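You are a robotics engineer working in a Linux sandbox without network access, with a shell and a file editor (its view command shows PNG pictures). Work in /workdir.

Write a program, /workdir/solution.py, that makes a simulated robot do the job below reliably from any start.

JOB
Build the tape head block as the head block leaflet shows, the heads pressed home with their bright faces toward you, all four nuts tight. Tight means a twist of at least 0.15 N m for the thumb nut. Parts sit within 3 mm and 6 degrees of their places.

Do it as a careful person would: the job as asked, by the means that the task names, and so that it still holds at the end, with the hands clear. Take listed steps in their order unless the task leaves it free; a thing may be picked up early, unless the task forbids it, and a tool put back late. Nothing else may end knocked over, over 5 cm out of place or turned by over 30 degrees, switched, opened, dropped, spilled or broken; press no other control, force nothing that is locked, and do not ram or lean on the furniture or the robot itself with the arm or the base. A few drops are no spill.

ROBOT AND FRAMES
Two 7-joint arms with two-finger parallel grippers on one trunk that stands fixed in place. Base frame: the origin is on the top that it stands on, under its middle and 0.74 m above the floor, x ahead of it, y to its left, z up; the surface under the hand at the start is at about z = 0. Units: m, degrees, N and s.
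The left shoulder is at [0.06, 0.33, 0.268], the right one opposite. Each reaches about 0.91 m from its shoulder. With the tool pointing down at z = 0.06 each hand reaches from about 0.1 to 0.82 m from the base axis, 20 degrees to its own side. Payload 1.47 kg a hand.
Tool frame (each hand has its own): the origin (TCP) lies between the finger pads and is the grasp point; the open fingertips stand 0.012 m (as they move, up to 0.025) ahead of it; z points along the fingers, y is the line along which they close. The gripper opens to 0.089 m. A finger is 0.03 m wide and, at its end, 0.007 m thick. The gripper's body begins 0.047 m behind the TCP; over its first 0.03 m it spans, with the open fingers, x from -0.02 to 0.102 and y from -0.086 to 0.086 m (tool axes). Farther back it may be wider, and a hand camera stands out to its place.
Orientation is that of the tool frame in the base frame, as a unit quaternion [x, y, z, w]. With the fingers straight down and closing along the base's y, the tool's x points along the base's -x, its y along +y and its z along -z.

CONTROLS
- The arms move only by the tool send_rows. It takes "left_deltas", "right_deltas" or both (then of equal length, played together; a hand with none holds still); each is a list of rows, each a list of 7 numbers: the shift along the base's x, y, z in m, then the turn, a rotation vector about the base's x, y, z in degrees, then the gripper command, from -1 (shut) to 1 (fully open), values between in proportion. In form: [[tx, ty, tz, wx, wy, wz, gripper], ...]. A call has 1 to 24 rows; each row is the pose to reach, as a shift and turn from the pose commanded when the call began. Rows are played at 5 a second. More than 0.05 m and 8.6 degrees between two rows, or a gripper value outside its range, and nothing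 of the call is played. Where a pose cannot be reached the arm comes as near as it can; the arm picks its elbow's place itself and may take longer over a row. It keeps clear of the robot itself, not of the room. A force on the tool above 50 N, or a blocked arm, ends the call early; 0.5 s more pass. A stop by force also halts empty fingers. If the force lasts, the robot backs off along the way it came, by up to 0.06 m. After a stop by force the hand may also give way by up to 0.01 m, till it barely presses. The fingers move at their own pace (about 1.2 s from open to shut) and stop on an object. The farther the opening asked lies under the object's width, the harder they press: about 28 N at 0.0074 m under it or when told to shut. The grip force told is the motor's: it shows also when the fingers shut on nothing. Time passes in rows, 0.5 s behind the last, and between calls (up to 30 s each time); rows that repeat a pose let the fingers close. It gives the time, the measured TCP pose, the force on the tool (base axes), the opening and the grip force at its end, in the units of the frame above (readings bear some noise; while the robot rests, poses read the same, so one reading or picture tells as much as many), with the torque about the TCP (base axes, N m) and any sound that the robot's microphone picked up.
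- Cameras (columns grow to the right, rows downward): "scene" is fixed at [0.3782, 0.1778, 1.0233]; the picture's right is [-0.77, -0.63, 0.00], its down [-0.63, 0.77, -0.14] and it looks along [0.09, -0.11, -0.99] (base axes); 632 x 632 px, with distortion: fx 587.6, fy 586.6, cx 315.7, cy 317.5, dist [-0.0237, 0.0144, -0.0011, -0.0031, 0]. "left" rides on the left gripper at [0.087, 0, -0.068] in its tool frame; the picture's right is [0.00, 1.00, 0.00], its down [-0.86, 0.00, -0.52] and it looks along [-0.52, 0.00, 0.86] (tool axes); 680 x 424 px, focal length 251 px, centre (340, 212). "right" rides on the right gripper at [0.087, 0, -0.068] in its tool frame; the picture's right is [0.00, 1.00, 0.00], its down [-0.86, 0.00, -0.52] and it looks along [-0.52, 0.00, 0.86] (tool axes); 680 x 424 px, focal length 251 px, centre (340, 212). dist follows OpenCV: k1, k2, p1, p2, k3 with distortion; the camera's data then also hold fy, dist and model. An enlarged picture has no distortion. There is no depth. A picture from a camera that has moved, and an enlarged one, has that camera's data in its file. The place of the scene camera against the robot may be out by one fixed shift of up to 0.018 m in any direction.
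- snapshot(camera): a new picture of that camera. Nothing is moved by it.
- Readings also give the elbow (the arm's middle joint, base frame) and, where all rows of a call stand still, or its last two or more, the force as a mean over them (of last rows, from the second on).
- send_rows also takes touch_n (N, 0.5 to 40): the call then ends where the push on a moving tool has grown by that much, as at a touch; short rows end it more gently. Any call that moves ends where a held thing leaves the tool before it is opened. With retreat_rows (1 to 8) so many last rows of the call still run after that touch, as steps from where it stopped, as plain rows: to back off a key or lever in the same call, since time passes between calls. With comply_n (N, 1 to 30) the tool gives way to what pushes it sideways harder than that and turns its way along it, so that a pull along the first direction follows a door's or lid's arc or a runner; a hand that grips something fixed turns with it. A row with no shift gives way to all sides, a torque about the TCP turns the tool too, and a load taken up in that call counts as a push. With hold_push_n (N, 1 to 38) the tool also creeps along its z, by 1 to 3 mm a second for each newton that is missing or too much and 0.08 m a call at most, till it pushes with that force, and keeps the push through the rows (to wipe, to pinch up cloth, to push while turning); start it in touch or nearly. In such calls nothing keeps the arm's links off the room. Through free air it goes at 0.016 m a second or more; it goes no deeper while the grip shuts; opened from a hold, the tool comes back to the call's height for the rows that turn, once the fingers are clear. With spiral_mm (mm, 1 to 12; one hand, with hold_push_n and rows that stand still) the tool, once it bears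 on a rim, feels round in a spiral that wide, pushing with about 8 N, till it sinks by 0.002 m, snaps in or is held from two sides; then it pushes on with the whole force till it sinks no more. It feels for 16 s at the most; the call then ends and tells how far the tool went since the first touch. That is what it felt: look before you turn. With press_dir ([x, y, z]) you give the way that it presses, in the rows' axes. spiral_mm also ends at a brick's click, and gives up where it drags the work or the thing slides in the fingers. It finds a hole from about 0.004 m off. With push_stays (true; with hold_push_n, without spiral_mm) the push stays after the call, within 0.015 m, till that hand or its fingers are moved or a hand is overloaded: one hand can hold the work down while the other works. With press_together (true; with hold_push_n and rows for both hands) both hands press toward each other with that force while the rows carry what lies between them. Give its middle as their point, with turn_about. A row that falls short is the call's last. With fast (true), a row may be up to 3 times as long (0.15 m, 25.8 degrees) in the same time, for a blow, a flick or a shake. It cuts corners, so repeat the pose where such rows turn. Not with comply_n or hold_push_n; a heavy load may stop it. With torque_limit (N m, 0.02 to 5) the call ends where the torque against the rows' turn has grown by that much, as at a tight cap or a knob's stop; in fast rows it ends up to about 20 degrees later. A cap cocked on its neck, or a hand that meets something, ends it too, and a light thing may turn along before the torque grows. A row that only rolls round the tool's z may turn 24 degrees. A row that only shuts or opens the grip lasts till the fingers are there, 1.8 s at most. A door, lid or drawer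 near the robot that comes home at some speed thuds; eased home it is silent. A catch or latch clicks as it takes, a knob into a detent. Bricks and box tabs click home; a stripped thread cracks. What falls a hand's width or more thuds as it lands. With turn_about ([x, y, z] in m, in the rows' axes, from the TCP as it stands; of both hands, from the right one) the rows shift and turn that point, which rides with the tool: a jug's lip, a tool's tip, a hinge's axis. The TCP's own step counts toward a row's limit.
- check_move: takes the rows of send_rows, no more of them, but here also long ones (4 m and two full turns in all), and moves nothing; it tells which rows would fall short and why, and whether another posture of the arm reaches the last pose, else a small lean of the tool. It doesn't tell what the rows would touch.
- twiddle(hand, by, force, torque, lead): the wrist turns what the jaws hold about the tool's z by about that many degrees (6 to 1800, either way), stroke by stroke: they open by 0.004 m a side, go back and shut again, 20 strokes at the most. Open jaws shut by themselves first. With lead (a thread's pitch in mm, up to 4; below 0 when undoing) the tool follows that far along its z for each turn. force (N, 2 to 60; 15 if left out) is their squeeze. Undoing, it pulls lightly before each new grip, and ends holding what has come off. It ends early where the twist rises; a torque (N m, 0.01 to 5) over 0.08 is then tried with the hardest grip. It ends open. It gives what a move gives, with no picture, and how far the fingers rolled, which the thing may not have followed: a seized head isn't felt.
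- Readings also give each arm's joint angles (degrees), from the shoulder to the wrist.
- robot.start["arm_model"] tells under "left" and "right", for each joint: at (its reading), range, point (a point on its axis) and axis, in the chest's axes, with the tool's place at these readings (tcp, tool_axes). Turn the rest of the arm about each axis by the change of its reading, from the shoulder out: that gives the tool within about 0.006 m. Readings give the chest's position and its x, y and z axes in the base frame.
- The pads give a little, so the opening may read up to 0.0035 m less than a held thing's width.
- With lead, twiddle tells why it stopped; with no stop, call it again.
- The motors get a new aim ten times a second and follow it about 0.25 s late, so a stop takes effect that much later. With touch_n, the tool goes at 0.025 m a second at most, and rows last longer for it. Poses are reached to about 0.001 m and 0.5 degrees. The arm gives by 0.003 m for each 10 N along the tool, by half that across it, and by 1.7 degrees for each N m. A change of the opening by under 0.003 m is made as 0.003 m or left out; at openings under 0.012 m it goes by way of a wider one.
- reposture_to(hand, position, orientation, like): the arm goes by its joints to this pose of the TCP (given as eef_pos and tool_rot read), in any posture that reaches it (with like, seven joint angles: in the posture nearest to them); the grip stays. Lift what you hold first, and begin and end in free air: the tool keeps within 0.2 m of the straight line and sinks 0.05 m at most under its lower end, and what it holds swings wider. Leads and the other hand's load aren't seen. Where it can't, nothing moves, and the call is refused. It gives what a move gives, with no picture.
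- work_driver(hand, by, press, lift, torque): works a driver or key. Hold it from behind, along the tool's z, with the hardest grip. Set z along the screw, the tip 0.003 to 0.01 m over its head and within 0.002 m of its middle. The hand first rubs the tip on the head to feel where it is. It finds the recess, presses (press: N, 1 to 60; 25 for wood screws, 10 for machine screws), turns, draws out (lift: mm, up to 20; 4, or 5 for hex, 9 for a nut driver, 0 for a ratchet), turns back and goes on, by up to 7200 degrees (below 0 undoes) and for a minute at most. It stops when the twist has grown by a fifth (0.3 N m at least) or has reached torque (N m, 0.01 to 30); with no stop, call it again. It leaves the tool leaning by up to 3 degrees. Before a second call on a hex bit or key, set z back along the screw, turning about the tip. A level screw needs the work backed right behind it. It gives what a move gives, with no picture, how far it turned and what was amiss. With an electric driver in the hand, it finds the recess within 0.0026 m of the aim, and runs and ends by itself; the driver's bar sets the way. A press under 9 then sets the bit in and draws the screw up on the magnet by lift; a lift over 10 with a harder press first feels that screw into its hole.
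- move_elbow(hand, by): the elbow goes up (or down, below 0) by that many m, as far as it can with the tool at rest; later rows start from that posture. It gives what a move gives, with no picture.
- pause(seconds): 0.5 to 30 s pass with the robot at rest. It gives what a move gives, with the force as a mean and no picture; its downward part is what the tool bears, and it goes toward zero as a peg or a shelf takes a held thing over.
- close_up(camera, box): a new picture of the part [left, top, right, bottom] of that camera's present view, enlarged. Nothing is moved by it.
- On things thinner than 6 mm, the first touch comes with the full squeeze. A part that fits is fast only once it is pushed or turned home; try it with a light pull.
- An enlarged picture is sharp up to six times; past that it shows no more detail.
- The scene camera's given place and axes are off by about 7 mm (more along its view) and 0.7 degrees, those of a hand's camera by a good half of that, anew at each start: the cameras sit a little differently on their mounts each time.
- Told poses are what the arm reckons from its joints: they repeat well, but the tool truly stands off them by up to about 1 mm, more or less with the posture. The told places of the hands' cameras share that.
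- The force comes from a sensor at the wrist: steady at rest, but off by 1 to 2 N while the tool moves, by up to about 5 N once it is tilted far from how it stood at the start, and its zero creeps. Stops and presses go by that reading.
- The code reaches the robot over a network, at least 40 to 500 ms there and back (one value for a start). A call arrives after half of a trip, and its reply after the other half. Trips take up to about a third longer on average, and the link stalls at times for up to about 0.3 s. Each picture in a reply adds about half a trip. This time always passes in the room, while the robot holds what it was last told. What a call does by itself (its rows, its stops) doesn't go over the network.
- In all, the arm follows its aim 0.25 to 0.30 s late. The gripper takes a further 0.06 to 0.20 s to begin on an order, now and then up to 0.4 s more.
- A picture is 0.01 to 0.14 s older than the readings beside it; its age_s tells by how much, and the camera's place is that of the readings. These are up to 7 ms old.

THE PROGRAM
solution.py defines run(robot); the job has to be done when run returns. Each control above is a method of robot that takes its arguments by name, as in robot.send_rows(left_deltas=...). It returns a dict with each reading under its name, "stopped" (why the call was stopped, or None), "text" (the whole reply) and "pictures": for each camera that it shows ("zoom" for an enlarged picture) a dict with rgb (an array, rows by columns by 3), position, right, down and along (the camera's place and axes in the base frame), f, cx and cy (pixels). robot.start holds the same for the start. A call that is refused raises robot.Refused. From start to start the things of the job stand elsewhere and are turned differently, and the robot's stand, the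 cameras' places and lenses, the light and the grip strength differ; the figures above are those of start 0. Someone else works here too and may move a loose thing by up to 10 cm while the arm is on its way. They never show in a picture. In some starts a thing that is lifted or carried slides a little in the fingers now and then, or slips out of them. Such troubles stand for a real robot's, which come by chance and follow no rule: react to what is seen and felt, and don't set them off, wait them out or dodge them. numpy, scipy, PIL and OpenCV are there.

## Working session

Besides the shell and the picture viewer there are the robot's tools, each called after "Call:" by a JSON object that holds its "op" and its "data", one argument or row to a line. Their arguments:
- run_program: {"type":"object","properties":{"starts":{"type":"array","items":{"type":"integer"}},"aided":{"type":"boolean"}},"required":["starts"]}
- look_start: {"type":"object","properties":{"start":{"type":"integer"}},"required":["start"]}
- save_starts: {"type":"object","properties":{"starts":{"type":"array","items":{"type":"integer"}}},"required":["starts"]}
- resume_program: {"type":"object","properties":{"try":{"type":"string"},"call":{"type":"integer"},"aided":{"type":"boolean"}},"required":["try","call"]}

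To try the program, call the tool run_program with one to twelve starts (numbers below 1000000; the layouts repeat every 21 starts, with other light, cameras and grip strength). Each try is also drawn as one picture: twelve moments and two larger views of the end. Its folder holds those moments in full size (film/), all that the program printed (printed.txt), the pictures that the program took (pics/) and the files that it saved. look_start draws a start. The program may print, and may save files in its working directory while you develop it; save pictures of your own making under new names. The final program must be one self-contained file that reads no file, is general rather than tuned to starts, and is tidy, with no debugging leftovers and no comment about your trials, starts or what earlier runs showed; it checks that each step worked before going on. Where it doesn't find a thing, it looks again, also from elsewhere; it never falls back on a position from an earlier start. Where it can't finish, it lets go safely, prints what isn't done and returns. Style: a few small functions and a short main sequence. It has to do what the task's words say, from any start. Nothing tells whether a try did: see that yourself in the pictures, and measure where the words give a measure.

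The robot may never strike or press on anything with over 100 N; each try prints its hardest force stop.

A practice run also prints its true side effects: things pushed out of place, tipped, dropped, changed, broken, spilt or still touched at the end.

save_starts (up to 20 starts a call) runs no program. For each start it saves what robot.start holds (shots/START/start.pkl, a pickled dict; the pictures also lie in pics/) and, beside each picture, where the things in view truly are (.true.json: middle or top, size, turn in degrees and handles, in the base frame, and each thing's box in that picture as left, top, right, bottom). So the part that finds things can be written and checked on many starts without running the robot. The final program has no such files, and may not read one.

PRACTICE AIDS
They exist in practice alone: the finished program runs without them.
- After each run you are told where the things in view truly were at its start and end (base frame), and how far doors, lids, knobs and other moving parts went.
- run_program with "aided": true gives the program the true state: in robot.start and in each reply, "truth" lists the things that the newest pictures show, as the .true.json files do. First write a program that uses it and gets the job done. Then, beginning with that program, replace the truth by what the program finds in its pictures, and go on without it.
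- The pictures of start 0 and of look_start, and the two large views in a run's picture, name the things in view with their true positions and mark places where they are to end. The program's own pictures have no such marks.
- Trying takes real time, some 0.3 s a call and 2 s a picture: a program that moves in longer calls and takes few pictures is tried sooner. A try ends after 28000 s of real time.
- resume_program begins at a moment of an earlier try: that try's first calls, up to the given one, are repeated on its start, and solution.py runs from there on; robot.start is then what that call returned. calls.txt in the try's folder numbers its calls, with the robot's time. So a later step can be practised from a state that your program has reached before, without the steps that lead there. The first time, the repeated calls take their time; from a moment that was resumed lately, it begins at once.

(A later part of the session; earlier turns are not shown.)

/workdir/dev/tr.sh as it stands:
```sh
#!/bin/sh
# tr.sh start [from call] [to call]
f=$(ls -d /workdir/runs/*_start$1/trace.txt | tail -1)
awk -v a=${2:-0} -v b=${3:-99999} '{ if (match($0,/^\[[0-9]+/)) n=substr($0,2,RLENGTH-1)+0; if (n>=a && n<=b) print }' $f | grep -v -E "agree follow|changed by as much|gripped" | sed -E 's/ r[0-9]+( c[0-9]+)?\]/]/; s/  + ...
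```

Call:
{"op": "run_program", "data": {
  "starts": [274,275,277,278,282,284,285,286,287,288,291,292],
  "aided": true
}}

```text
start 274: the program ran to its end; ended at 2658 s after 805 calls; force stops 0; side effects: none; picture: runs/025_start274/film.png
truly, at the start (base frame, m): hum shield middle [0.103, 0.01, 0.024], turned 62.0 degrees; tape guide middle [0.538, -0.221, 0.009], turned 0.0 degrees; nylon collar middle [0.534, 0.089, 0.01], turned -170.0 degrees; tape guide middle [0.276, -0.107, 0.026], turned -88.0 degrees; nylon collar middle [0.247, -0.042, 0.016], turned -130.0 degrees; idler roller middle [0.761, -0.148, 0.018], turned 151.0 degrees; pinch roller middle [0.205, 0.045, 0.018], turned 180.0 degrees; head cover middle [0.465, -0.125, 0.027], turned 180.0 degrees; erase head middle [0.696, 0.028, 0.023], turned 0.0 degrees; record head middle [0.799, 0.072, 0.021], turned -96.0 degrees; play head middle [0.796, 0.013, 0.021], turned -74.0 degrees; thumb nut middle [0.687, -0.124, 0.017], turned -160.0 degrees; thumb nut middle [0.203, -0.13, 0.017], turned 16.0 degrees; thumb nut middle [0.636, -0.125, 0.017], turned -156.0 degrees; thumb nut middle [0.317, -0.129, 0.017], turned -133.0 degrees; head block leaflet middle [0.53, -0.338, 0.133], turned -180.0 degrees
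truly, at the end (base frame, m): hum shield middle [0.421, -0.032, 0.044], turned 180.0 degrees; tape guide middle [0.381, -0.032, 0.045], turned 29.0 degrees; nylon collar middle [0.36, 0.026, 0.036], turned 180.0 degrees; tape guide middle [0.549, -0.032, 0.045], turned -94.0 degrees; nylon collar middle [0.57, 0.026, 0.036], turned -73.0 degrees; idler roller middle [0.57, 0.025, 0.05], turned 18.0 degrees; pinch roller middle [0.36, 0.026, 0.05], turned 151.0 degrees; head cover middle [0.465, -0.033, 0.065], turned 180.0 degrees; erase head middle [0.509, -0.031, 0.037], turned 179.0 degrees; record head middle [0.465, -0.031, 0.037], turned 180.0 degrees; play head middle [0.421, -0.031, 0.037], turned 180.0 degrees; thumb nut middle [0.57, 0.026, 0.065], turned -98.0 degrees; thumb nut middle [0.381, -0.032, 0.077], turned -69.0 degrees; thumb nut middle [0.36, 0.026, 0.065], turned -88.0 degrees; thumb nut middle [0.549, -0.032, 0.077], turned -9.0 degrees
15 done; 0 retries; The head block is built. 6603

start 275: the program ran to its end; ended at 2750 s after 875 calls; force stops 0; side effects: none; picture: runs/025_start275/film.png
truly, at the start (base frame, m): hum shield middle [0.152, -0.01, 0.024], turned 4.0 degrees; tape guide middle [0.619, -0.17, 0.026], turned -133.0 degrees; nylon collar middle [0.791, -0.127, 0.016], turned -38.0 degrees; tape guide middle [0.335, -0.102, 0.026], turned 53.0 degrees; nylon collar middle [0.234, -0.042, 0.016], turned -38.0 degrees; idler roller middle [0.735, -0.116, 0.018], turned -162.0 degrees; pinch roller middle [0.205, 0.045, 0.018], turned 180.0 degrees; head cover middle [0.465, -0.125, 0.027], turned 180.0 degrees; erase head middle [0.807, 0.091, 0.013], turned -2.0 degrees; record head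 middle [0.655, 0.003, 0.02], turned -166.0 degrees; play head middle [0.822, -0.024, 0.02], turned 154.0 degrees; thumb nut middle [0.736, -0.168, 0.017], turned -169.0 degrees; thumb nut middle [0.119, 0.089, 0.011], turned -165.0 degrees; thumb nut middle [0.522, -0.185, 0.017], turned 21.0 degrees; thumb nut middle [0.294, -0.02, 0.017], turned -93.0 degrees; head block leaflet middle [0.457, -0.33, 0.133], turned -178.0 degrees
truly, at the end (base frame, m): tape guide middle [0.38, -0.032, 0.045], turned 121.0 degrees; tape guide middle [0.549, -0.032, 0.045], turned 43.0 degrees; nylon collar middle [0.57, 0.026, 0.036], turned 118.0 degrees; idler roller middle [0.57, 0.026, 0.05], turned 33.0 degrees; pinch roller middle [0.36, 0.026, 0.05], turned -1.0 degrees; head cover middle [0.464, -0.032, 0.065], turned -180.0 degrees; erase head middle [0.509, -0.031, 0.037], turned 180.0 degrees; record head middle [0.465, -0.031, 0.037], turned -180.0 degrees; play head middle [0.421, -0.031, 0.037], turned -180.0 degrees; thumb nut middle [0.57, 0.026, 0.065], turned 2.0 degrees; thumb nut middle [0.36, 0.026, 0.065], turned 167.0 degrees; thumb nut middle [0.381, -0.032, 0.077], turned -142.0 degrees; thumb nut middle [0.549, -0.032, 0.077], turned -31.0 degrees; head block leaflet middle [0.457, -0.33, 0.133], turned -178.0 degrees
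15 done; 2 retries; The head block is built. 6751

start 277: the program ran to its end; ended at 3332 s after 1062 calls; force stops 0; side effects: none; picture: runs/025_start277/film.png
truly, at the start (base frame, m): hum shield middle [0.419, 0.108, 0.013], turned -7.0 degrees; tape guide middle [0.645, -0.01, 0.026], turned 180.0 degrees; nylon collar middle [0.606, 0.078, 0.016], turned -170.0 degrees; tape guide middle [0.248, -0.09, 0.026], turned -154.0 degrees; nylon collar middle [0.258, -0.048, 0.016], turned 91.0 degrees; idler roller middle [0.782, -0.075, 0.018], turned -71.0 degrees; pinch roller middle [0.205, 0.045, 0.018], turned 180.0 degrees; head cover middle [0.465, -0.125, 0.027], turned 180.0 degrees; erase head middle [0.806, -0.016, 0.021], turned -49.0 degrees; record head middle [0.713, -0.008, 0.021], turned -89.0 degrees; play head middle [0.706, -0.043, 0.021], turned -3.0 degrees; thumb nut middle [0.695, -0.153, 0.017], turned 105.0 degrees; thumb nut middle [0.15, -0.009, 0.017], turned 147.0 degrees; thumb nut middle [0.628, -0.135, 0.017], turned 171.0 degrees; thumb nut middle [0.51, -0.177, 0.017], turned -145.0 degrees; head block leaflet middle [0.436, -0.345, 0.133], turned 180.0 degrees
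truly, at the end (base frame, m): hum shield middle [0.42, -0.029, 0.044], turned 168.0 degrees; tape guide middle [0.381, -0.021, 0.045], turned -2.0 degrees; nylon collar middle [0.373, 0.041, 0.036], turned 20.0 degrees; tape guide middle [0.545, -0.057, 0.045], turned -131.0 degrees; nylon collar middle [0.578, -0.005, 0.036], turned 114.0 degrees; idler roller middle [0.578, -0.005, 0.05], turned 104.0 degrees; pinch roller middle [0.373, 0.041, 0.05], turned -88.0 degrees; head cover middle [0.463, -0.039, 0.065], turned 167.0 degrees; erase head middle [0.506, -0.047, 0.037], turned 167.0 degrees; record head middle [0.463, -0.038, 0.037], turned 167.0 degrees; play head middle [0.42, -0.028, 0.037], turned 168.0 degrees; thumb nut middle [0.373, 0.04, 0.065], turned 21.0 degrees; thumb nut middle [0.545, -0.057, 0.077], turned 163.0 degrees; thumb nut middle [0.578, -0.005, 0.065], turned -80.0 degrees; thumb nut middle [0.381, -0.021, 0.077], turned -87.0 degrees; head block plate middle [0.469, -0.013, 0.045], turned 168.0 degrees
14 done; 5 retries; cut off 8408

start 278: the program ran to its end; ended at 5469 s after 3443 calls; force stops 0; side effects: none; picture: runs/025_start278/film.png
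truly, at the start (base frame, m): hum shield middle [0.18, -0.091, 0.024], turned 95.0 degrees; tape guide middle [0.645, -0.01, 0.026], turned 180.0 degrees; nylon collar middle [0.724, -0.164, 0.016], turned -58.0 degrees; tape guide middle [0.267, -0.085, 0.026], turned -79.0 degrees; nylon collar middle [0.221, -0.049, 0.016], turned -117.0 degrees; idler roller middle [0.788, -0.087, 0.018], turned 101.0 degrees; pinch roller middle [0.205, 0.045, 0.018], turned 180.0 degrees; head cover middle [0.465, -0.125, 0.027], turned 180.0 degrees; erase head middle [0.714, -0.092, 0.021], turned -25.0 degrees; record head middle [0.787, 0.073, 0.023], turned 100.0 degrees; play head middle [0.469, 0.101, 0.011], turned 70.0 degrees; thumb nut middle [0.814, -0.028, 0.017], turned 89.0 degrees; thumb nut middle [0.157, 0.066, 0.017], turned -171.0 degrees; thumb nut middle [0.673, -0.169, 0.017], turned 95.0 degrees; thumb nut middle [0.357, -0.186, 0.017], turned 18.0 degrees; head block leaflet middle [0.484, -0.325, 0.133], turned -179.0 degrees
truly, at the end (base frame, m): hum shield middle [0.18, -0.091, 0.024], turned 95.0 degrees; tape guide middle [0.645, -0.01, 0.026], turned 180.0 degrees; nylon collar middle [0.724, -0.164, 0.016], turned -58.0 degrees; tape guide middle [0.267, -0.085, 0.026], turned -79.0 degrees; nylon collar middle [0.221, -0.049, 0.016], turned -117.0 degrees; idler roller middle [0.788, -0.087, 0.018], turned 101.0 degrees; pinch roller middle [0.205, 0.045, 0.018], turned 180.0 degrees; head cover middle [0.465, -0.125, 0.027], turned 180.0 degrees; erase head middle [0.509, -0.031, 0.037], turned 180.0 degrees; record head middle [0.465, -0.031, 0.037], turned -180.0 degrees; play head middle [0.538, 0.211, 0.011], turned -92.0 degrees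; thumb nut middle [0.814, -0.028, 0.017], turned 89.0 degrees; thumb nut middle [0.157, 0.066, 0.017], turned -171.0 degrees; thumb nut middle [0.673, -0.169, 0.017], turned 95.0 degrees; thumb nut middle [0.357, -0.186, 0.017], turned 18.0 degrees; head block plate middle [0.465, -0.005, 0.045], turned 180.0 degrees
2 done; 9 retries; cut off 8401

start 282: the program ran to its end; ended at 2744 s after 919 calls; force stops 0; side effects: none; picture: runs/025_start282/film.png
truly, at the start (base frame, m): hum shield middle [0.316, 0.111, 0.014], turned -22.0 degrees; tape guide middle [0.667, -0.163, 0.026], turned 42.0 degrees; nylon collar middle [0.546, 0.095, 0.009], turned 176.0 degrees; tape guide middle [0.428, -0.171, 0.026], turned -19.0 degrees; nylon collar middle [0.209, -0.009, 0.016], turned 164.0 degrees; idler roller middle [0.743, -0.11, 0.018], turned 159.0 degrees; pinch roller middle [0.252, 0.047, 0.018], turned 82.0 degrees; head cover middle [0.465, -0.125, 0.027], turned 180.0 degrees; erase head middle [0.793, -0.094, 0.021], turned 151.0 degrees; record head middle [0.831, -0.023, 0.022], turned -66.0 degrees; play head middle [0.82, 0.053, 0.021], turned 178.0 degrees; thumb nut middle [0.704, -0.038, 0.017], turned -120.0 degrees; thumb nut middle [0.11, -0.057, 0.017], turned 107.0 degrees; thumb nut middle [0.562, -0.197, 0.017], turned -34.0 degrees; thumb nut middle [0.312, -0.101, 0.017], turned 119.0 degrees; head block leaflet middle [0.466, -0.33, 0.133], turned -179.0 degrees
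truly, at the end (base frame, m): hum shield middle [0.421, -0.03, 0.044], turned 180.0 degrees; tape guide middle [0.381, -0.032, 0.045], turned 126.0 degrees; nylon collar middle [0.36, 0.026, 0.036], turned -21.0 degrees; tape guide middle [0.549, -0.032, 0.045], turned 62.0 degrees; idler roller middle [0.57, 0.026, 0.05], turned 76.0 degrees; pinch roller middle [0.36, 0.026, 0.05], turned -115.0 degrees; head cover middle [0.465, -0.033, 0.065], turned 180.0 degrees; record head middle [0.465, -0.03, 0.037], turned 179.0 degrees; play head middle [0.421, -0.03, 0.037], turned 180.0 degrees; thumb nut middle [0.36, 0.026, 0.065], turned -5.0 degrees; thumb nut middle [0.381, -0.032, 0.077], turned -93.0 degrees; thumb nut middle [0.57, 0.026, 0.065], turned 2.0 degrees; thumb nut middle [0.549, -0.032, 0.077], turned -110.0 degrees; head block leaflet middle [0.466, -0.33, 0.133], turned -179.0 degrees
15 done; 1 retries; The head block is built. 6301

start 284: the program ran to its end; ended at 2951 s after 931 calls; force stops 0; side effects: none; picture: runs/025_start284/film.png
truly, at the start (base frame, m): hum shield middle [0.43, 0.097, 0.018], turned 164.0 degrees; tape guide middle [0.424, -0.197, 0.026], turned 168.0 degrees; nylon collar middle [0.795, 0.059, 0.016], turned 121.0 degrees; tape guide middle [0.286, -0.154, 0.026], turned -162.0 degrees; nylon collar middle [0.204, -0.021, 0.016], turned -13.0 degrees; idler roller middle [0.703, -0.035, 0.018], turned 117.0 degrees; pinch roller middle [0.205, 0.045, 0.018], turned 180.0 degrees; head cover middle [0.465, -0.125, 0.027], turned 180.0 degrees; erase head middle [0.687, 0.021, 0.02], turned 56.0 degrees; record head middle [0.773, -0.049, 0.02], turned -38.0 degrees; play head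 middle [0.793, -0.126, 0.02], turned 91.0 degrees; thumb nut middle [0.705, -0.169, 0.017], turned -69.0 degrees; thumb nut middle [0.237, -0.123, 0.017], turned 130.0 degrees; thumb nut middle [0.633, -0.117, 0.017], turned -48.0 degrees; thumb nut middle [0.321, -0.11, 0.017], turned 126.0 degrees; head block leaflet middle [0.475, -0.34, 0.133], turned -179.0 degrees
truly, at the end (base frame, m): hum shield middle [0.421, -0.03, 0.044], turned 179.0 degrees; tape guide middle [0.381, -0.032, 0.045], turned 103.0 degrees; nylon collar middle [0.36, 0.026, 0.036], turned 29.0 degrees; tape guide middle [0.549, -0.033, 0.045], turned -57.0 degrees; idler roller middle [0.57, 0.026, 0.05], turned -76.0 degrees; pinch roller middle [0.36, 0.026, 0.05], turned -132.0 degrees; head cover middle [0.465, -0.032, 0.065], turned 180.0 degrees; erase head middle [0.508, -0.031, 0.037], turned -180.0 degrees; record head middle [0.464, -0.03, 0.037], turned 180.0 degrees; play head middle [0.421, -0.03, 0.037], turned 180.0 degrees; thumb nut middle [0.36, 0.026, 0.065], turned 31.0 degrees; thumb nut middle [0.549, -0.032, 0.077], turned 156.0 degrees; thumb nut middle [0.57, 0.026, 0.065], turned 83.0 degrees; thumb nut middle [0.381, -0.032, 0.077], turned 26.0 degrees; head block leaflet middle [0.475, -0.34, 0.133], turned -179.0 degrees
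15 done; 4 retries; The head block is built. 7155

start 285: the program ran to its end; ended at 2681 s after 879 calls; force stops 0; side effects: none; picture: runs/025_start285/film.png
truly, at the start (base frame, m): hum shield middle [0.189, 0.043, 0.024], turned 121.0 degrees; tape guide middle [0.496, -0.167, 0.026], turned 169.0 degrees; nylon collar middle [0.744, -0.178, 0.016], turned -174.0 degrees; tape guide middle [0.382, -0.196, 0.026], turned 174.0 degrees; nylon collar middle [0.308, -0.031, 0.016], turned -107.0 degrees; idler roller middle [0.861, -0.101, 0.018], turned -120.0 degrees; pinch roller middle [0.284, 0.049, 0.018], turned 42.0 degrees; head cover middle [0.515, -0.125, 0.027], turned 180.0 degrees; erase head middle [0.806, 0.017, 0.021], turned 37.0 degrees; record head middle [0.79, -0.148, 0.021], turned 168.0 degrees; play head middle [0.713, 0.019, 0.021], turned -125.0 degrees; thumb nut middle [0.74, -0.121, 0.017], turned 12.0 degrees; thumb nut middle [0.192, -0.066, 0.017], turned 22.0 degrees; thumb nut middle [0.695, -0.075, 0.017], turned 180.0 degrees; thumb nut middle [0.619, -0.185, 0.017], turned 42.0 degrees; head block leaflet middle [0.581, -0.334, 0.133], turned -178.0 degrees
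truly, at the end (base frame, m): tape guide middle [0.431, -0.033, 0.045], turned -84.0 degrees; tape guide middle [0.599, -0.032, 0.045], turned 141.0 degrees; nylon collar middle [0.62, 0.026, 0.036], turned 42.0 degrees; idler roller middle [0.62, 0.026, 0.05], turned -22.0 degrees; pinch roller middle [0.41, 0.026, 0.05], turned -162.0 degrees; head cover middle [0.516, -0.033, 0.065], turned -180.0 degrees; erase head middle [0.559, -0.031, 0.037], turned -180.0 degrees; play head middle [0.471, -0.031, 0.037], turned 180.0 degrees; thumb nut middle [0.41, 0.026, 0.065], turned 77.0 degrees; thumb nut middle [0.599, -0.032, 0.077], turned 138.0 degrees; thumb nut middle [0.62, 0.026, 0.065], turned 55.0 degrees; thumb nut middle [0.431, -0.032, 0.077], turned 67.0 degrees
15 done; 0 retries; The head block is built. 6572

start 286: the program ran to its end; ended at 2986 s after 834 calls; force stops 0; side effects: none; picture: runs/025_start286/film.png
truly, at the start (base frame, m): hum shield middle [0.156, 0.044, 0.024], turned 94.0 degrees; tape guide middle [0.591, -0.105, 0.026], turned 178.0 degrees; nylon collar middle [0.641, 0.02, 0.016], turned -126.0 degrees; tape guide middle [0.485, -0.219, 0.009], turned -179.0 degrees; nylon collar middle [0.218, -0.056, 0.016], turned 76.0 degrees; idler roller middle [0.805, -0.017, 0.018], turned 46.0 degrees; pinch roller middle [0.205, 0.045, 0.018], turned 180.0 degrees; head cover middle [0.465, -0.125, 0.027], turned 180.0 degrees; erase head middle [0.686, -0.058, 0.021], turned -144.0 degrees; record head middle [0.83, 0.052, 0.021], turned -38.0 degrees; play head middle [0.61, 0.099, 0.015], turned 150.0 degrees; thumb nut middle [0.778, -0.113, 0.017], turned 118.0 degrees; thumb nut middle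 [0.137, -0.08, 0.017], turned -157.0 degrees; thumb nut middle [0.635, -0.153, 0.017], turned 64.0 degrees; thumb nut middle [0.384, -0.174, 0.017], turned 33.0 degrees; head block leaflet middle [0.453, -0.333, 0.133], turned -179.0 degrees
truly, at the end (base frame, m): hum shield middle [0.421, -0.029, 0.044], turned 179.0 degrees; tape guide middle [0.549, -0.032, 0.045], turned 134.0 degrees; nylon collar middle [0.36, 0.028, 0.036], turned -69.0 degrees; tape guide middle [0.381, -0.03, 0.045], turned -78.0 degrees; idler roller middle [0.57, 0.026, 0.05], turned -39.0 degrees; pinch roller middle [0.36, 0.028, 0.05], turned 61.0 degrees; head cover middle [0.464, -0.032, 0.065], turned 179.0 degrees; erase head middle [0.508, -0.03, 0.037], turned 179.0 degrees; record head middle [0.464, -0.03, 0.037], turned 179.0 degrees; play head middle [0.42, -0.029, 0.037], turned 180.0 degrees; thumb nut middle [0.36, 0.028, 0.065], turned 6.0 degrees; thumb nut middle [0.38, -0.03, 0.077], turned -161.0 degrees; thumb nut middle [0.57, 0.026, 0.065], turned 100.0 degrees; thumb nut middle [0.548, -0.032, 0.077], turned -175.0 degrees; head block leaflet middle [0.453, -0.333, 0.133], turned -179.0 degrees
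15 done; 1 retries; The head block is built. 7134

start 287: the program ran to its end; ended at 3055 s after 893 calls; force stops 0; side effects: none; picture: runs/025_start287/film.png
truly, at the start (base frame, m): hum shield middle [0.11, 0.029, 0.024], turned -103.0 degrees; tape guide middle [0.678, -0.119, 0.026], turned -128.0 degrees; nylon collar middle [0.717, -0.137, 0.016], turned 164.0 degrees; tape guide middle [0.5, -0.216, 0.009], turned 180.0 degrees; nylon collar middle [0.23, -0.01, 0.016], turned 180.0 degrees; idler roller middle [0.646, 0.007, 0.018], turned 133.0 degrees; pinch roller middle [0.205, 0.045, 0.018], turned 180.0 degrees; head cover middle [0.465, -0.125, 0.027], turned 180.0 degrees; erase head middle [0.809, -0.01, 0.021], turned 38.0 degrees; record head middle [0.442, 0.111, 0.011], turned 80.0 degrees; play head middle [0.828, 0.041, 0.021], turned -94.0 degrees; thumb nut middle [0.787, -0.136, 0.017], turned -24.0 degrees; thumb nut middle [0.185, -0.099, 0.017], turned -138.0 degrees; thumb nut middle [0.595, -0.118, 0.017], turned 115.0 degrees; thumb nut middle [0.452, -0.21, 0.011], turned -100.0 degrees; head block leaflet middle [0.465, -0.332, 0.133], turned 180.0 degrees
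truly, at the end (base frame, m): tape guide middle [0.381, -0.032, 0.045], turned 22.0 degrees; nylon collar middle [0.57, 0.026, 0.036], turned 106.0 degrees; idler roller middle [0.57, 0.025, 0.05], turned -115.0 degrees; pinch roller middle [0.36, 0.026, 0.05], turned 120.0 degrees; head cover middle [0.466, -0.032, 0.065], turned 180.0 degrees; erase head middle [0.508, -0.031, 0.037], turned -180.0 degrees; record head middle [0.465, -0.031, 0.037], turned 179.0 degrees; play head middle [0.421, -0.031, 0.037], turned -180.0 degrees; thumb nut middle [0.57, 0.026, 0.065], turned 91.0 degrees; thumb nut middle [0.549, -0.032, 0.077], turned 6.0 degrees; thumb nut middle [0.381, -0.032, 0.077], turned -27.0 degrees; thumb nut middle [0.36, 0.026, 0.065], turned -74.0 degrees; head block leaflet middle [0.465, -0.332, 0.133], turned 180.0 degrees
15 done; 2 retries; The head block is built. 7453

start 288: the program ran to its end; ended at 1151 s after 513 calls; force stops 0; side effects: heads play is still touched; picture: runs/025_start288/film.png
truly, at the start (base frame, m): hum shield middle [0.118, 0.06, 0.024], turned 150.0 degrees; tape guide middle [0.332, -0.146, 0.026], turned -64.0 degrees; nylon collar middle [0.737, -0.087, 0.016], turned -114.0 degrees; tape guide middle [0.285, -0.01, 0.026], turned 180.0 degrees; nylon collar middle [0.22, -0.019, 0.016], turned 162.0 degrees; idler roller middle [0.809, -0.046, 0.018], turned -22.0 degrees; pinch roller middle [0.234, 0.05, 0.018], turned -55.0 degrees; head cover middle [0.465, -0.125, 0.027], turned 180.0 degrees; erase head middle [0.83, 0.099, 0.015], turned 179.0 degrees; record head middle [0.53, 0.091, 0.011], turned 91.0 degrees; play head middle [0.805, 0.011, 0.021], turned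 -36.0 degrees; thumb nut middle [0.692, -0.162, 0.017], turned -142.0 degrees; thumb nut middle [0.231, -0.15, 0.017], turned 79.0 degrees; thumb nut middle [0.394, -0.21, 0.011], turned -130.0 degrees; thumb nut middle [0.287, -0.16, 0.017], turned -160.0 degrees; head block leaflet middle [0.478, -0.335, 0.133], turned 180.0 degrees
truly, at the end (base frame, m): hum shield middle [0.118, 0.06, 0.024], turned 150.0 degrees; tape guide middle [0.332, -0.146, 0.026], turned -64.0 degrees; nylon collar middle [0.737, -0.087, 0.016], turned -114.0 degrees; tape guide middle [0.285, -0.01, 0.026], turned 180.0 degrees; nylon collar middle [0.22, -0.019, 0.016], turned 162.0 degrees; idler roller middle [0.809, -0.046, 0.018], turned -22.0 degrees; pinch roller middle [0.234, 0.05, 0.018], turned -55.0 degrees; head cover middle [0.465, -0.125, 0.027], turned 180.0 degrees; erase head middle [0.509, -0.031, 0.037], turned -180.0 degrees; record head middle [0.465, -0.031, 0.037], turned 180.0 degrees; play head middle [0.453, 0.158, 0.196], turned -133.0 degrees; thumb nut middle [0.788, -0.164, 0.017], turned -179.0 degrees; thumb nut middle [0.231, -0.15, 0.017], turned 79.0 degrees; thumb nut middle [0.394, -0.21, 0.011], turned -130.0 degrees; thumb nut middle [0.287, -0.16, 0.017], turned -160.0 degrees; head block plate middle [0.465, -0.005, 0.045], turned 180.0 degrees
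2 done; 14 retries; Could not clear away: the right hand did not get where it was sent. 2296

start 291: the program ran to its end; ended at 3146 s after 949 calls; force stops 0; side effects: none; picture: runs/025_start291/film.png
truly, at the start (base frame, m): hum shield middle [0.11, -0.031, 0.024], turned 179.0 degrees; tape guide middle [0.609, -0.094, 0.026], turned -77.0 degrees; nylon collar middle [0.613, 0.089, 0.01], turned 15.0 degrees; tape guide middle [0.311, -0.164, 0.026], turned -32.0 degrees; nylon collar middle [0.242, 0.012, 0.016], turned -93.0 degrees; idler roller middle [0.807, 0.059, 0.018], turned 48.0 degrees; pinch roller middle [0.256, -0.06, 0.018], turned 16.0 degrees; head cover middle [0.465, -0.125, 0.027], turned -180.0 degrees; erase head middle [0.794, -0.038, 0.021], turned -72.0 degrees; record head middle [0.636, 0.018, 0.021], turned 69.0 degrees; play head middle [0.759, -0.132, 0.021], turned -109.0 degrees; thumb nut middle [0.72, -0.067, 0.017], turned 23.0 degrees; thumb nut middle [0.256, 0.061, 0.017], turned -157.0 degrees; thumb nut middle [0.582, -0.181, 0.017], turned -127.0 degrees; thumb nut middle [0.532, -0.208, 0.012], turned -31.0 degrees; head block leaflet middle [0.476, -0.339, 0.133], turned -180.0 degrees
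truly, at the end (base frame, m): tape guide middle [0.381, -0.032, 0.045], turned -175.0 degrees; nylon collar middle [0.36, 0.026, 0.036], turned 78.0 degrees; tape guide middle [0.549, -0.032, 0.045], turned 97.0 degrees; idler roller middle [0.57, 0.026, 0.05], turned 47.0 degrees; pinch roller middle [0.36, 0.026, 0.05], turned 143.0 degrees; head cover middle [0.466, -0.032, 0.065], turned 180.0 degrees; record head middle [0.465, -0.03, 0.037], turned 180.0 degrees; play head middle [0.421, -0.03, 0.037], turned 180.0 degrees; thumb nut middle [0.57, 0.026, 0.065], turned 153.0 degrees; thumb nut middle [0.549, -0.032, 0.077], turned -10.0 degrees; thumb nut middle [0.381, -0.032, 0.077], turned 83.0 degrees; thumb nut middle [0.36, 0.026, 0.065], turned 121.0 degrees; head block leaflet middle [0.476, -0.339, 0.133], turned -180.0 degrees
15 done; 4 retries; The head block is built. 7486

start 292: the program ran to its end; ended at 2809 s after 908 calls; force stops 0; side effects: none; picture: runs/025_start292/film.png
truly, at the start (base frame, m): hum shield middle [0.135, -0.075, 0.024], turned -2.0 degrees; tape guide middle [0.592, -0.13, 0.026], turned -4.0 degrees; nylon collar middle [0.629, 0.019, 0.016], turned -122.0 degrees; tape guide middle [0.292, -0.122, 0.026], turned 170.0 degrees; nylon collar middle [0.216, -0.049, 0.016], turned -109.0 degrees; idler roller middle [0.741, -0.124, 0.018], turned 141.0 degrees; pinch roller middle [0.228, 0.04, 0.018], turned 45.0 degrees; head cover middle [0.465, -0.125, 0.027], turned 180.0 degrees; erase head middle [0.779, -0.049, 0.021], turned 92.0 degrees; record head middle [0.45, 0.091, 0.01], turned 90.0 degrees; play head middle [0.848, 0.101, 0.011], turned -86.0 degrees; thumb nut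 middle [0.801, 0.031, 0.017], turned -27.0 degrees; thumb nut middle [0.233, -0.131, 0.017], turned 89.0 degrees; thumb nut middle [0.655, -0.143, 0.017], turned 33.0 degrees; thumb nut middle [0.271, -0.024, 0.017], turned -31.0 degrees; head block plate middle [0.465, -0.005, 0.045], turned 180.0 degrees
truly, at the end (base frame, m): hum shield middle [0.42, -0.03, 0.044], turned -180.0 degrees; tape guide middle [0.38, -0.032, 0.045], turned 22.0 degrees; nylon collar middle [0.36, 0.026, 0.036], turned 120.0 degrees; idler roller middle [0.57, 0.026, 0.05], turned -124.0 degrees; pinch roller middle [0.36, 0.026, 0.05], turned 69.0 degrees; head cover middle [0.465, -0.032, 0.065], turned 0.0 degrees; erase head middle [0.508, -0.031, 0.037], turned -180.0 degrees; record head middle [0.465, -0.031, 0.037], turned -179.0 degrees; play head middle [0.421, -0.031, 0.037], turned -180.0 degrees; thumb nut middle [0.36, 0.026, 0.065], turned 11.0 degrees; thumb nut middle [0.549, -0.032, 0.077], turned -125.0 degrees; thumb nut middle [0.57, 0.025, 0.065], turned -28.0 degrees; thumb nut middle [0.381, -0.032, 0.077], turned 151.0 degrees; head block leaflet middle [0.414, -0.331, 0.133], turned -178.0 degrees
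15 done; 5 retries; The head block is built. 6630
```

```bash
cd /workdir/dev; head -16 /tmp/mon.txt | cut -c1-110; ./tr.sh 277 0 99999 200 | awk '/DONE pinch/{f=1} f' | head -60
```

```text
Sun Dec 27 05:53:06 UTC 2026
top - 05:53:06 up 10:25,  0 users,  load average: 1.47, 1.04, 0.81
Tasks: 128 total, 2 running, 126 sleep, 0 d-sleep, 0 stopped, 0 zombie
%Cpu(s): 59.5 us,  2.4 sy,  0.0 ni, 38.1 id,  0.0 wa,  0.0 hi,  0.0 si,  0.0 st 
MiB Mem :   3984.7 total,   2241.2 free,   1603.8 used,    381.5 buff/cache     
MiB Swap:      0.0 total,      0.0 free,      0.0 used.   2380.9 avail Mem 

  PID USER      PR  NI    VIRT    RES    SHR S  %CPU  %MEM     TIME+ COMMAND
 8719 agent     20   0  595072 214056  51356 R  98.2   5.2   0:08.18 python3.13
 8781 agent     20   0  403736  91764  46736 S   9.8   2.2   0:01.38 python3.13
 7965 root      20   0       0      0      0 I   4.9   0.0   0:05.60 kdamond.0
 8764 agent     20   0   18552  14708   8732 S   4.9   0.4   0:00.19 python3.13
 8774 agent     20   0   18552  14772   8796 S   4.9   0.4   0:00.17 python3.13
    1 root      10 -10   83376  25108   9916 S   0.0   0.6   3:24.86 process_a+
    2 root      20   0       0      0      0 S   0.0   0.0   0:00.09 kthreadd
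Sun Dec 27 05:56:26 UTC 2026
[694 1613s] DONE pinch roller
[694 1613s] PICK thumb nut left cost -3.0 w24/24 tilt 0 camz 0.00 s -0 d -1.0 put None
[697 1630s] follow thumb nut [149.6,-8.4,16.8] t0 y120 err [-0.4,0.6,-0.2] true t0 y147.0
[703 1642s] lined [0.2,0.0] true ([-0.4,0.6,-0.8],0)
[705 1644s] short 9.7
[706 1654s] > {'hold_push_n': 10,'spiral_mm': 3} went: [-0.001,-0.0006,-0.0052] |  sank
[706 1654s] entered [-0.8,-0.6,2.6]
[707 1718s] > twiddle {'by': 1080,'force': 15,'torque': 0.3,'lead': 1.0} fingers rolled: 1080.0 | strokes: 7 F [1.0,0.0,-0.0]
[708 1781s] > twiddle {'by': 1080,'force': 15,'torque': 0.3,'lead': 1.0} fingers rolled: 1000.0 | strokes: 7 F [1.0,0.0,0.0]
[709 1830s] > twiddle {'by': 1080,'force': 15,'torque': 0.3,'lead': 1.0} fingers rolled: 258.0 | strokes: 5 | stopped: the twist at the wrist rose to the torque asked for F [1.0,0.0,0.0]
[709 1830s] pushed [-0.3,0.1,1.3]
[720 1850s] seat thumb nut [548.6,-31.9,76.6] t0 y-179 err [-0.4,1.1,-0.4] true t0 y175.0 50 0.82
[720 1850s] DONE thumb nut
[720 1850s] PICK thumb nut left cost -2.8 w24/24 tilt 0 camz 0.00 s 0 d -1.0 put None
[723 1866s] follow thumb nut [509.8,-176.6,16.7] t0 y0 err [-0.2,0.4,-0.3] true t0 y-145.0
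[730 1883s] lined [-0.6,-0.6] true ([-0.8,-1.1,-0.9],1)
[732 1886s] short 7.3
[733 1887s] short 14.9
[733 1887s] entered [-0.3,0.2,7.2]
[734 1949s] > twiddle {'by': 1080,'force': 15,'torque': 0.3,'lead': 1.0} fingers rolled: 980.0 | strokes: 6 F [1.0,0.0,-0.0]
[735 2012s] > twiddle {'by': 1080,'force': 15,'torque': 0.3,'lead': 1.0} fingers rolled: 900.0 | strokes: 6 F [1.0,0.0,0.0]
[736 2079s] > twiddle {'by': 1080,'force': 15,'torque': 0.3,'lead': 1.0} fingers rolled: 900.0 | strokes: 6 F [1.0,0.0,0.0]
[737 2101s] > twiddle {'by': 1080,'force': 15,'torque': 0.23,'lead': 1.0} fingers rolled: 20.0 | strokes: 2 | stopped: the twist at the wrist rose to the torque asked for F [1.0,0.0,0.0]
[737 2101s] pushed [-0.8,0.5,2.5]
[747 2124s] seat thumb nut [380.5,-31.1,76.6] t0 y-178 err [-0.5,0.9,-0.4] true t0 y-75.0 53 0.85
[747 2124s] DONE thumb nut
[747 2124s] PICK thumb nut right cost -1.4 w24/24 tilt 0 camz -0.00 s 0 d -1.0 put None
[755 2146s] follow thumb nut [627.3,-135.1,16.8] t0 y59 err [-0.7,-0.1,-0.2] true t0 y171.0
[765 2161s] lined [0.8,0.1] true ([-0.6,0.4,-0.1],0)
[767 2164s] short 9.4
[768 2173s] > {'hold_push_n': 10,'spiral_mm': 3} went: [-0.0006,-0.0007,-0.0054] |  sank
[768 2173s] entered [-0.6,-0.8,4.3]
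[769 2237s] > twiddle {'by': 1080,'force': 15,'torque': 0.3,'lead': 1.0} fingers rolled: 1080.0 | strokes: 7 F [1.0,0.0,0.0]
[770 2300s] > twiddle {'by': 1080,'force': 15,'torque': 0.3,'lead': 1.0} fingers rolled: 970.0 | strokes: 6 F [1.0,0.0,0.0]
[771 2340s] > twiddle {'by': 1080,'force': 15,'torque': 0.3,'lead': 1.0} fingers rolled: 320.0 | strokes: 4 | stopped: the twist at the wrist rose to the torque asked for F [1.0,0.0,-0.0]
[771 2340s] pushed [-1.0,-0.2,0.3]
[793 2369s] seat thumb nut [569.6,26.2,65.4] t0 y-179 err [-0.4,1.2,0.4] true t0 y-68.0 55 0.86
[793 2369s] DONE thumb nut
[793 2369s] PICK thumb nut right cost -1.4 w24/24 tilt 0 camz -0.00 s -0 d -1.0 put None
[797 2376s] follow thumb nut [694.1,-152.6,16.8] t0 y0 err [-0.9,0.4,-0.2] true t0 y105.0
[808 2394s] lined [-0.0,1.4] true ([-0.6,-0.8,-1.0],0)
[810 2397s] short 6.5
[811 2398s] short 13.8
[811 2398s] entered [0.4,-0.7,5.3]
[812 2462s] > twiddle {'by': 1080,'force': 15,'torque': 0.3,'lead': 1.0} fingers rolled: 1080.0 | strokes: 7 F [1.0,0.0,0.0]
[813 2525s] > twiddle {'by': 1080,'force': 15,'torque': 0.3,'lead': 1.0} fingers rolled: 990.0 | strokes: 7 F [1.0,1.0,0.0]
[814 2599s] > twiddle {'by': 1080,'force': 15,'torque': 0.3,'lead': 1.0} fingers rolled: 782.0 | strokes: 7 | stopped: it turns too hard,or the strokes slip,at about 0.22 N m F [1.0,1.0,0.0]
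[814 2599s] pushed [-0.4,-0.4,0.3]
[830 2620s] seat thumb nut [359.6,27.2,65.0] t0 y180 err [-0.4,1.2,0.0] true t0 y33.0 58 0.89
[830 2620s] ! the thumb nut is not home
Trying again: the thumb nut is not home.
[839 2636s] stock missing [] 1
[839 2636s] PICK thumb nut left cost -2.1 w24/24 tilt 0 camz -0.00 s 0 d -1.0 put None
[842 2645s] follow thumb nut [359.4,27.1,65.0] t0 y-180 err [-0.6,1.1,0.0] true t0 y33.0
[846 2653s] short 9.9
[856 2727s] seat thumb nut [372.6,39.4,65.1] t0 y179 err [-0.4,0.4,0.1] true t0 y21.0 55 0.86
[856 2727s] ! the thumb nut is not home
Trying again: the thumb nut is not home.
[858 2732s] stock missing [] 1
[858 2732s] PICK thumb nut left cost 1.7 w24/24 tilt 0 camz -0.00 s -0 d -1.0 put None
```

```bash
cd /workdir/dev; ./tr.sh 288 0 99999 330 | awk '/DONE record/{f=1} f' | head -14
```

```text
[355 955s] DONE record head
[355 955s] PICK play head right cost 7.9 w22/22 tilt 30 camz -0.50 s 4 d 2.5 put 60
[364 975s] follow play head [805.5,8.0,20.0] t90 y-36 err [1.8,0.2,-0.1] true t90 y-36.0
[369 985s] ? right hand out of reach,approached as far as the arm can: row 1 (row 1: the arm is stretched; short by 0.02 m and 0.0 degrees) [15.9,81.2,18.1,18.5,4.7,59.5,141.2]
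[372 991s] ? right hand out of reach,approached as far as the arm can: row 2 (row 2: joint 4 at its end (1 is at the shoulder); short by 0.017 m and 7.0 degrees) [33.5,81.1,130.8,-3.7,-133.6,81.8,123.7]
[374 993s] ? right hand out of reach,approached as far as the arm can: row 1 (row 1: joint 4 at its end (1 is at the shoulder); short by 0.01 m and 4.0 degrees) [33.4,79.7,151.5,-3.7,-156.0,82.8,121.7]
[375 994s] ? right hand out of reach,approached as far as the arm can: row 3 (row 3: joint 4 at its end (1 is at the shoulder); short by 0.027 m and 0.0 degrees) [34.3,84.7,140.1,-4.0,-144.6,78.2,122.1]
[377 996s] again [724.8 56.7 55.8] [-165.1 3.8 -89.5] -> [546.2 170.2 52.7] [180. -56.5 -15. ] [33.0,86.0,163.0,-4.0,-167.0,76.0,122.0] [[59.0,53.0,0.0,80.0,-73.0,57.0,123.0]]
[378 998s] ? right hand out of reach,approached as far as the arm can: row 4 (row 4: joint 4 at its end (1 is at the shoulder); short by 0.009 m and 3.0 degrees) [37.8,82.4,140.6,-4.0,-151.7,83.0,118.4]
[380 1000s] ? right hand out of reach,approached as far as the arm can: row 1 (row 1: joint 4 at its end (1 is at the shoulder); short by 0.008 m and 3.0 degrees) [38.6,82.3,146.1,-3.9,-159.4,83.9,117.0]
[382 1002s] ? right hand out of reach,approached as far as the arm can: row 1 (row 1: joint 4 at its end (1 is at the shoulder); short by 0.009 m and 3.0 degrees) [39.4,81.9,153.6,-4.0,-168.8,84.1,115.7]
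[383 1003s] again [693.6 83.5 49.6] [-163.6 -9.1 -78.7] -> [546.2 170.2 52.7] [180. -56.5 -15. ] [40.0,87.0,140.0,-3.0,-155.0,80.0,117.0] [[59.0,53.0,0.0,80.0,-73.0,57.0,123.0]]
[385 1006s] ? right hand out of reach,approached as far as the arm can: row 3 (row 3: joint 4 at its end (1 is at the shoulder); short by 0.007 m and 3.0 degrees) [41.8,83.4,130.9,-3.3,-148.7,85.2,114.7]
[387 1008s] ? right hand out of reach,approached as far as the arm can: row 1 (row 1: joint 4 at its end (1 is at the shoulder); short by 0.008 m and 3.0 degrees) [41.8,82.7,150.9,-3.5,-170.4,85.5,113.2]
```

```bash
cd /workdir/dev; grep -E "^\[(84[6-9]|85[0-6]) " ../runs/025_start277/trace.txt | cut -c1-260; sed -n 843,849p ../runs/025_start277/calls.txt; ./tr.sh 277 857 99999 170 | head -30; grep -h "twiddle" ../runs/025*/trace.txt | grep stopped | sed -E 's/.*torque.: ([0-9.]+).*stopped: (.*) F .*/\1 \2/' | sort | uniq -c
```

```text
[846 2653s r6934 c335]    > send_rows {'touch_n': 17} stopped in row 6 (left hand): the force on the tool changed by as much as was asked F [2.0, 3.0, 1.0]
[846 2653s r6934 c335]   short 9.9
[847 2711s r7163 c335]    > twiddle {'by': 1080, 'force': 15, 'torque': 0.3, 'lead': 1.0} stopped: the force on the tool changed by as much as was asked F [0.0, 2.0, 2.0]
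[856 2727s r7193 c335]   seat thumb nut [372.6, 39.4, 65.1] t0 y179 err [-0.4, 0.4, 0.1] true t0 y21.0 55 0.86
[856 2727s r7193 c335]   ! the thumb nut is not home
843 2646.5 s send_rows
844 2649.9 s send_rows
845 2651.3 s send_rows
846 2653.2 s send_rows
847 2710.6 s twiddle
848 2711.6 s send_rows
849 2712.8 s send_rows
[858 2732s] stock missing [] 1
[858 2732s] PICK thumb nut left cost 1.7 w24/24 tilt 0 camz -0.00 s -0 d -1.0 put None
[860 2745s] follow thumb nut [372.5,39.7,65.1] t0 y178 err [-0.5,0.7,0.1] true t0 y21.0
[864 2752s] > {}  the held thing left the tool F [1.0,0.0,1.0]
[866 2755s] ! the thumb nut did not come up
Trying again: the thumb nut did not come up.
[876 2782s] see hum shield [383.2,39.8,42.9] t90 y-54 err [-36.8,68.8,-1.1] true t0 y168.0 25 0.48
[884 2810s] see nylon collar [470.7,39.5,25.7] t90 y83 err [97.7,-1.5,-10.3] true t0 y20.0 7 0.47
[906 2882s] see erase head [337.2,-32.7,19.2] t90 y-13 err [-167.9,18.1,-17.8] true t0 y167.0 5 0.43
[914 2902s] see thumb nut [821.5,-191.5,12.5] t90 y-180 err [243.5,-186.5,-52.5] true t0 y-80.0 10 0.49
[922 2924s] see nylon collar [372.2,52.9,27.3] t0 y71 err [-0.8,11.9,-8.7] true t0 y20.0 1 0.41
[933 2951s] see thumb nut [764.3,-187.6,10.4] t90 y-1 err [219.3,-130.6,-66.6] true t0 y163.0 10 0.48
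[940 2970s] see idler roller [577.3,-4.7,49.6] t0 y107 err [-0.7,0.3,-0.4] true t0 y104.0 68 0.73
[947 2991s] see nylon collar [485.3,-60.5,30.2] t90 y132 err [-92.7,-55.5,-5.8] true t0 y114.0 -4 0.34
[963 3030s] see thumb nut [114.5,343.3,12.2] t90 y94 err [-258.5,303.3,-52.8] true t0 y21.0 -3 0.37
[971 3049s] see nylon collar [95.9,290.7,4.6] t90 y131 err [-277.1,249.7,-31.4] true t0 y20.0 -4 0.36
[990 3111s] see nylon collar [468.4,109.6,17.8] t90 y0 err [95.4,68.6,-18.2] true t0 y20.0 -16 0.19
[999 3133s] see erase head [636.1,60.7,11.1] t90 y180 err [130.1,103.7,-25.9] true t0 y167.0 15 0.48
[1007 3157s] see nylon collar [585.9,-87.6,7.2] t90 y64 err [7.9,-82.6,-28.8] true t0 y114.0 -2 0.37
[1015 3180s] see thumb nut [520.7,-73.4,10.1] t41 y167 err [-24.3,-16.4,-66.9] true t0 y163.0 1 0.48
[1023 3202s] see erase head [464.5,-53.9,39.5] t0 y0 err [-41.5,-6.9,-1.5] true t0 y167.0 -1 0.39
[1023 3202s] stock missing ['thumb nut'] 1
[1023 3202s] ! no thumb nut can be found
Trying again: no thumb nut can be found.
[1035 3238s] see nylon collar [452.5,41.7,24.3] t0 y36 err [79.5,0.7,-11.7] true t0 y20.0 0 0.40
[1043 3258s] see thumb nut [483.5,32.7,34.6] t53 y168 err [-94.5,37.7,-30.4] true t0 y-80.0 10 0.57
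[1051 3288s] agree refind [576.7,-5.0,49.6] 0.58
[1061 3321s] see nylon collar [447.3,110.6,18.4] t90 y-3 err [74.3,69.6,-17.6] true t0 y20.0 -17 0.20
cut off
     10 0.23 the twist at the wrist rose to the torque asked for
      1 0.3 it turns too hard, or the strokes slip, at about 0.22 N m
      1 0.3 the force on the tool changed by as much as was asked
      3 0.3 the grip shut on nothing
     29 0.3 the twist at the wrist rose to the torque asked for
```

```bash
cd /workdir/dev; ./tr.sh 278 0 99999 200 | awk '/DONE record/{f=1} f' | grep -v "?" | head -36;  ./tr.sh 278 0 99999 260 | grep "?" | head -5
```

```text
[390 991s] DONE record head
[390 991s] PICK play head left cost 7.8 w21/21 tilt 30 camz -0.50 s -0 d 0.0 put 60
[393 1001s] follow play head [473.7,100.4,10.7] t90 y-72 err [0.8,-1.4,-0.3] true t90 y70.0
[399 1016s] > {} heard: thud |  the held thing left the tool F [1.0,0.0,-0.0]
[399 1016s] !  the held thing left the tool
Trying again:  the held thing left the tool.
[412 1045s] see play head [563.5,205.3,10.2] t89 y167 err [0.6,-0.6,-0.8] true t90 y167.0 59 0.78
[412 1045s] stock missing [] 13
[412 1045s] PICK play head left cost 9.5 w30/30 tilt 14 camz 0.24 s -4 d 2.5 put -15
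[414 1056s] follow play head [563.5,205.2,10.2] t89 y168 err [0.7,-0.8,-0.8] true t90 y167.0
[420 1071s] short 3.5
[430 1091s] see play head [566.0,162.9,9.8] t90 y-105 err [0.8,-1.2,-0.2] true t90 y-105.0 68 0.77
[430 1091s] PICK play head left cost 5.6 w22/22 tilt 30 camz -0.50 s 4 d 0.0 put 60
[433 1101s] follow play head [566.4,162.8,9.8] t90 y-105 err [1.3,-1.2,-0.2] true t90 y-105.0
[439 1113s] > {} heard: thud |  the held thing left the tool F [0.0,-0.0,-1.0]
[439 1113s] !  the held thing left the tool
Trying again:  the held thing left the tool.
[447 1132s] again [555.2 169.9 147.9] [-174.2 8.1 -44.5] -> [561.5 176. 98.7] [180. 15. -60.] [-2.0,67.0,69.0,58.0,116.0,-95.0,-175.0] [[21.0,27.0,0.0,101.0,-10.0,64.0,-34.0]]
[449 1134s] again [554.7 170.8 146. ] [-174.3 8.1 -45.1] -> [561.5 176. 98.7] [180. 15. -60.] [-3.0,67.0,69.0,59.0,116.0,-94.0,-175.0] [[21.0,27.0,0.0,101.0,-10.0,64.0,-34.0]]
[451 1137s] ! the left hand did not get where it was sent
[463 1157s] again [549.8 223.4 95.4] [-178.2 4.5 -52.6] -> [513. 189. 98.7] [-180. 15. -150.] [-22.0,79.0,88.0,79.0,100.0,-95.0,-176.0] [[20.0,7.0,0.0,135.0,-23.0,30.0,-111.0]]
[465 1159s] again [548.2 222.3 95.3] [-177.7 4.5 -53.6] -> [513. 189. 98.7] [-180. 15. -150.] [-22.0,79.0,88.0,80.0,99.0,-94.0,-176.0] [[20.0,7.0,0.0,135.0,-23.0,30.0,-111.0]]
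[467 1162s] ! the left hand did not get where it was sent
[472 1172s] see erase head [542.8,209.8,10.0] t90 y-91 err [29.8,240.9,-27.0] true t0 y180.0 80 0.78
[474 1181s] again [613.9 144.2 113.4] [179.9 10. 95.6] -> [656.5 70.5 108.7] [180. 15. 30.] [7.0,73.0,45.0,27.0,146.0,-82.0,-59.0] [[19.0,53.0,0.0,56.0,11.0,81.0,47.0]]
[476 1183s] again [614.3 142.8 113.5] [179.7 10.3 94.7] -> [656.5 70.5 108.7] [180. 15. 30.] [7.0,73.0,46.0,26.0,145.0,-83.0,-60.0] [[19.0,53.0,0.0,56.0,11.0,81.0,47.0]]
[478 1186s] ! the left hand did not get where it was sent
[482 1193s] again [604.2 100.6 123.6] [-176.8 -7.5 -46.6] -> [590.2 52.7 108.7] [180. 15. 180.] [1.0,81.0,95.0,50.0,90.0,-92.0,-175.0] [[29.0,24.0,0.0,110.0,-13.0,34.0,-141.0]]
[484 1196s] again [603.3 100.1 123.5] [-176.8 -7.6 -47.1] -> [590.2 52.7 108.7] [180. 15. 180.] [1.0,81.0,95.0,51.0,90.0,-92.0,-175.0] [[29.0,24.0,0.0,110.0,-13.0,34.0,-141.0]]
[486 1198s] ! the left hand did not get where it was sent
[488 1200s] again [603.2 100.4 123.2] [-176.7 -7.7 -47.6] -> [625.7 17.2 108.7] [-180. 15. -90.] [0.0,80.0,92.0,51.0,93.0,-90.0,-176.0] [[33.0,50.0,0.0,62.0,-13.0,77.0,-53.0]]
[490 1202s] again [603.2 100.4 123.3] [-176.7 -7.7 -47.6] -> [625.7 17.2 108.7] [-180. 15. -90.] [0.0,80.0,92.0,51.0,93.0,-90.0,-176.0] [[33.0,50.0,0.0,62.0,-13.0,77.0,-53.0]]
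[492 1204s] ! the left hand did not get where it was sent
[496 1210s] again [611.2 97.6 115.2] [171. -1.8 14.7] -> [625.7 88.2 108.7] [180. 15. 90.] [10.0,81.0,89.0,26.0,99.0,-90.0,-129.0] [[19.0,32.0,0.0,95.0,19.0,49.0,97.0]]
[498 1212s] again [610.8 97.5 114.2] [170.2 0.5 24.7] -> [625.7 88.2 108.7] [180. 15. 90.] [9.0,82.0,93.0,27.0,96.0,-91.0,-118.0] [[19.0,32.0,0.0,95.0,19.0,49.0,97.0]]
[500 1215s] ! the left hand did not get where it was sent
[447 1132s] ? left hand out of reach,approached as far as the arm can: row 8 (row 8: joint 6,7 at its end (1 is at the shoulder); short by 0.005 m and 2.0 degrees) [-2.3,66.9,68.9,57.6,115.7,-94.6,-175.1]
[449 1134s] ? left hand out of reach,approached as far as the arm can: row 2 (row 2: joint 6,7 at its end (1 is at the shoulder); short by 0.014 m and 5.0 degrees) [-2.8,66.8,68.8,58.7,115.7,-94.1,-175.2]
[451 1137s] ? left hand out of reach,approached as far as the arm can: row 2 (row 2: joint 6,7 at its end (1 is at the shoulder); short by 0.014 m and 5.0 degrees) [-2.4,67.1,68.6,58.3,115.5,-94.4,-175.6]
[461 1155s] ? left hand out of reach,approached as far as the arm can: row 14 (row 14: joint 6,7 at its end (1 is at the shoulder); short by 0.001 m and 5.0 degrees) [-21.3,79.3,87.9,78.4,99.4,-94.9,-175.3]
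[463 1157s] ? left hand out of reach,approached as far as the arm can: row 1 (row 1: joint 6,7 at its end (1 is at the shoulder); short by 0.002 m and 6.0 degrees) [-21.7,79.2,87.9,79.2,99.5,-94.7,-175.5]
```

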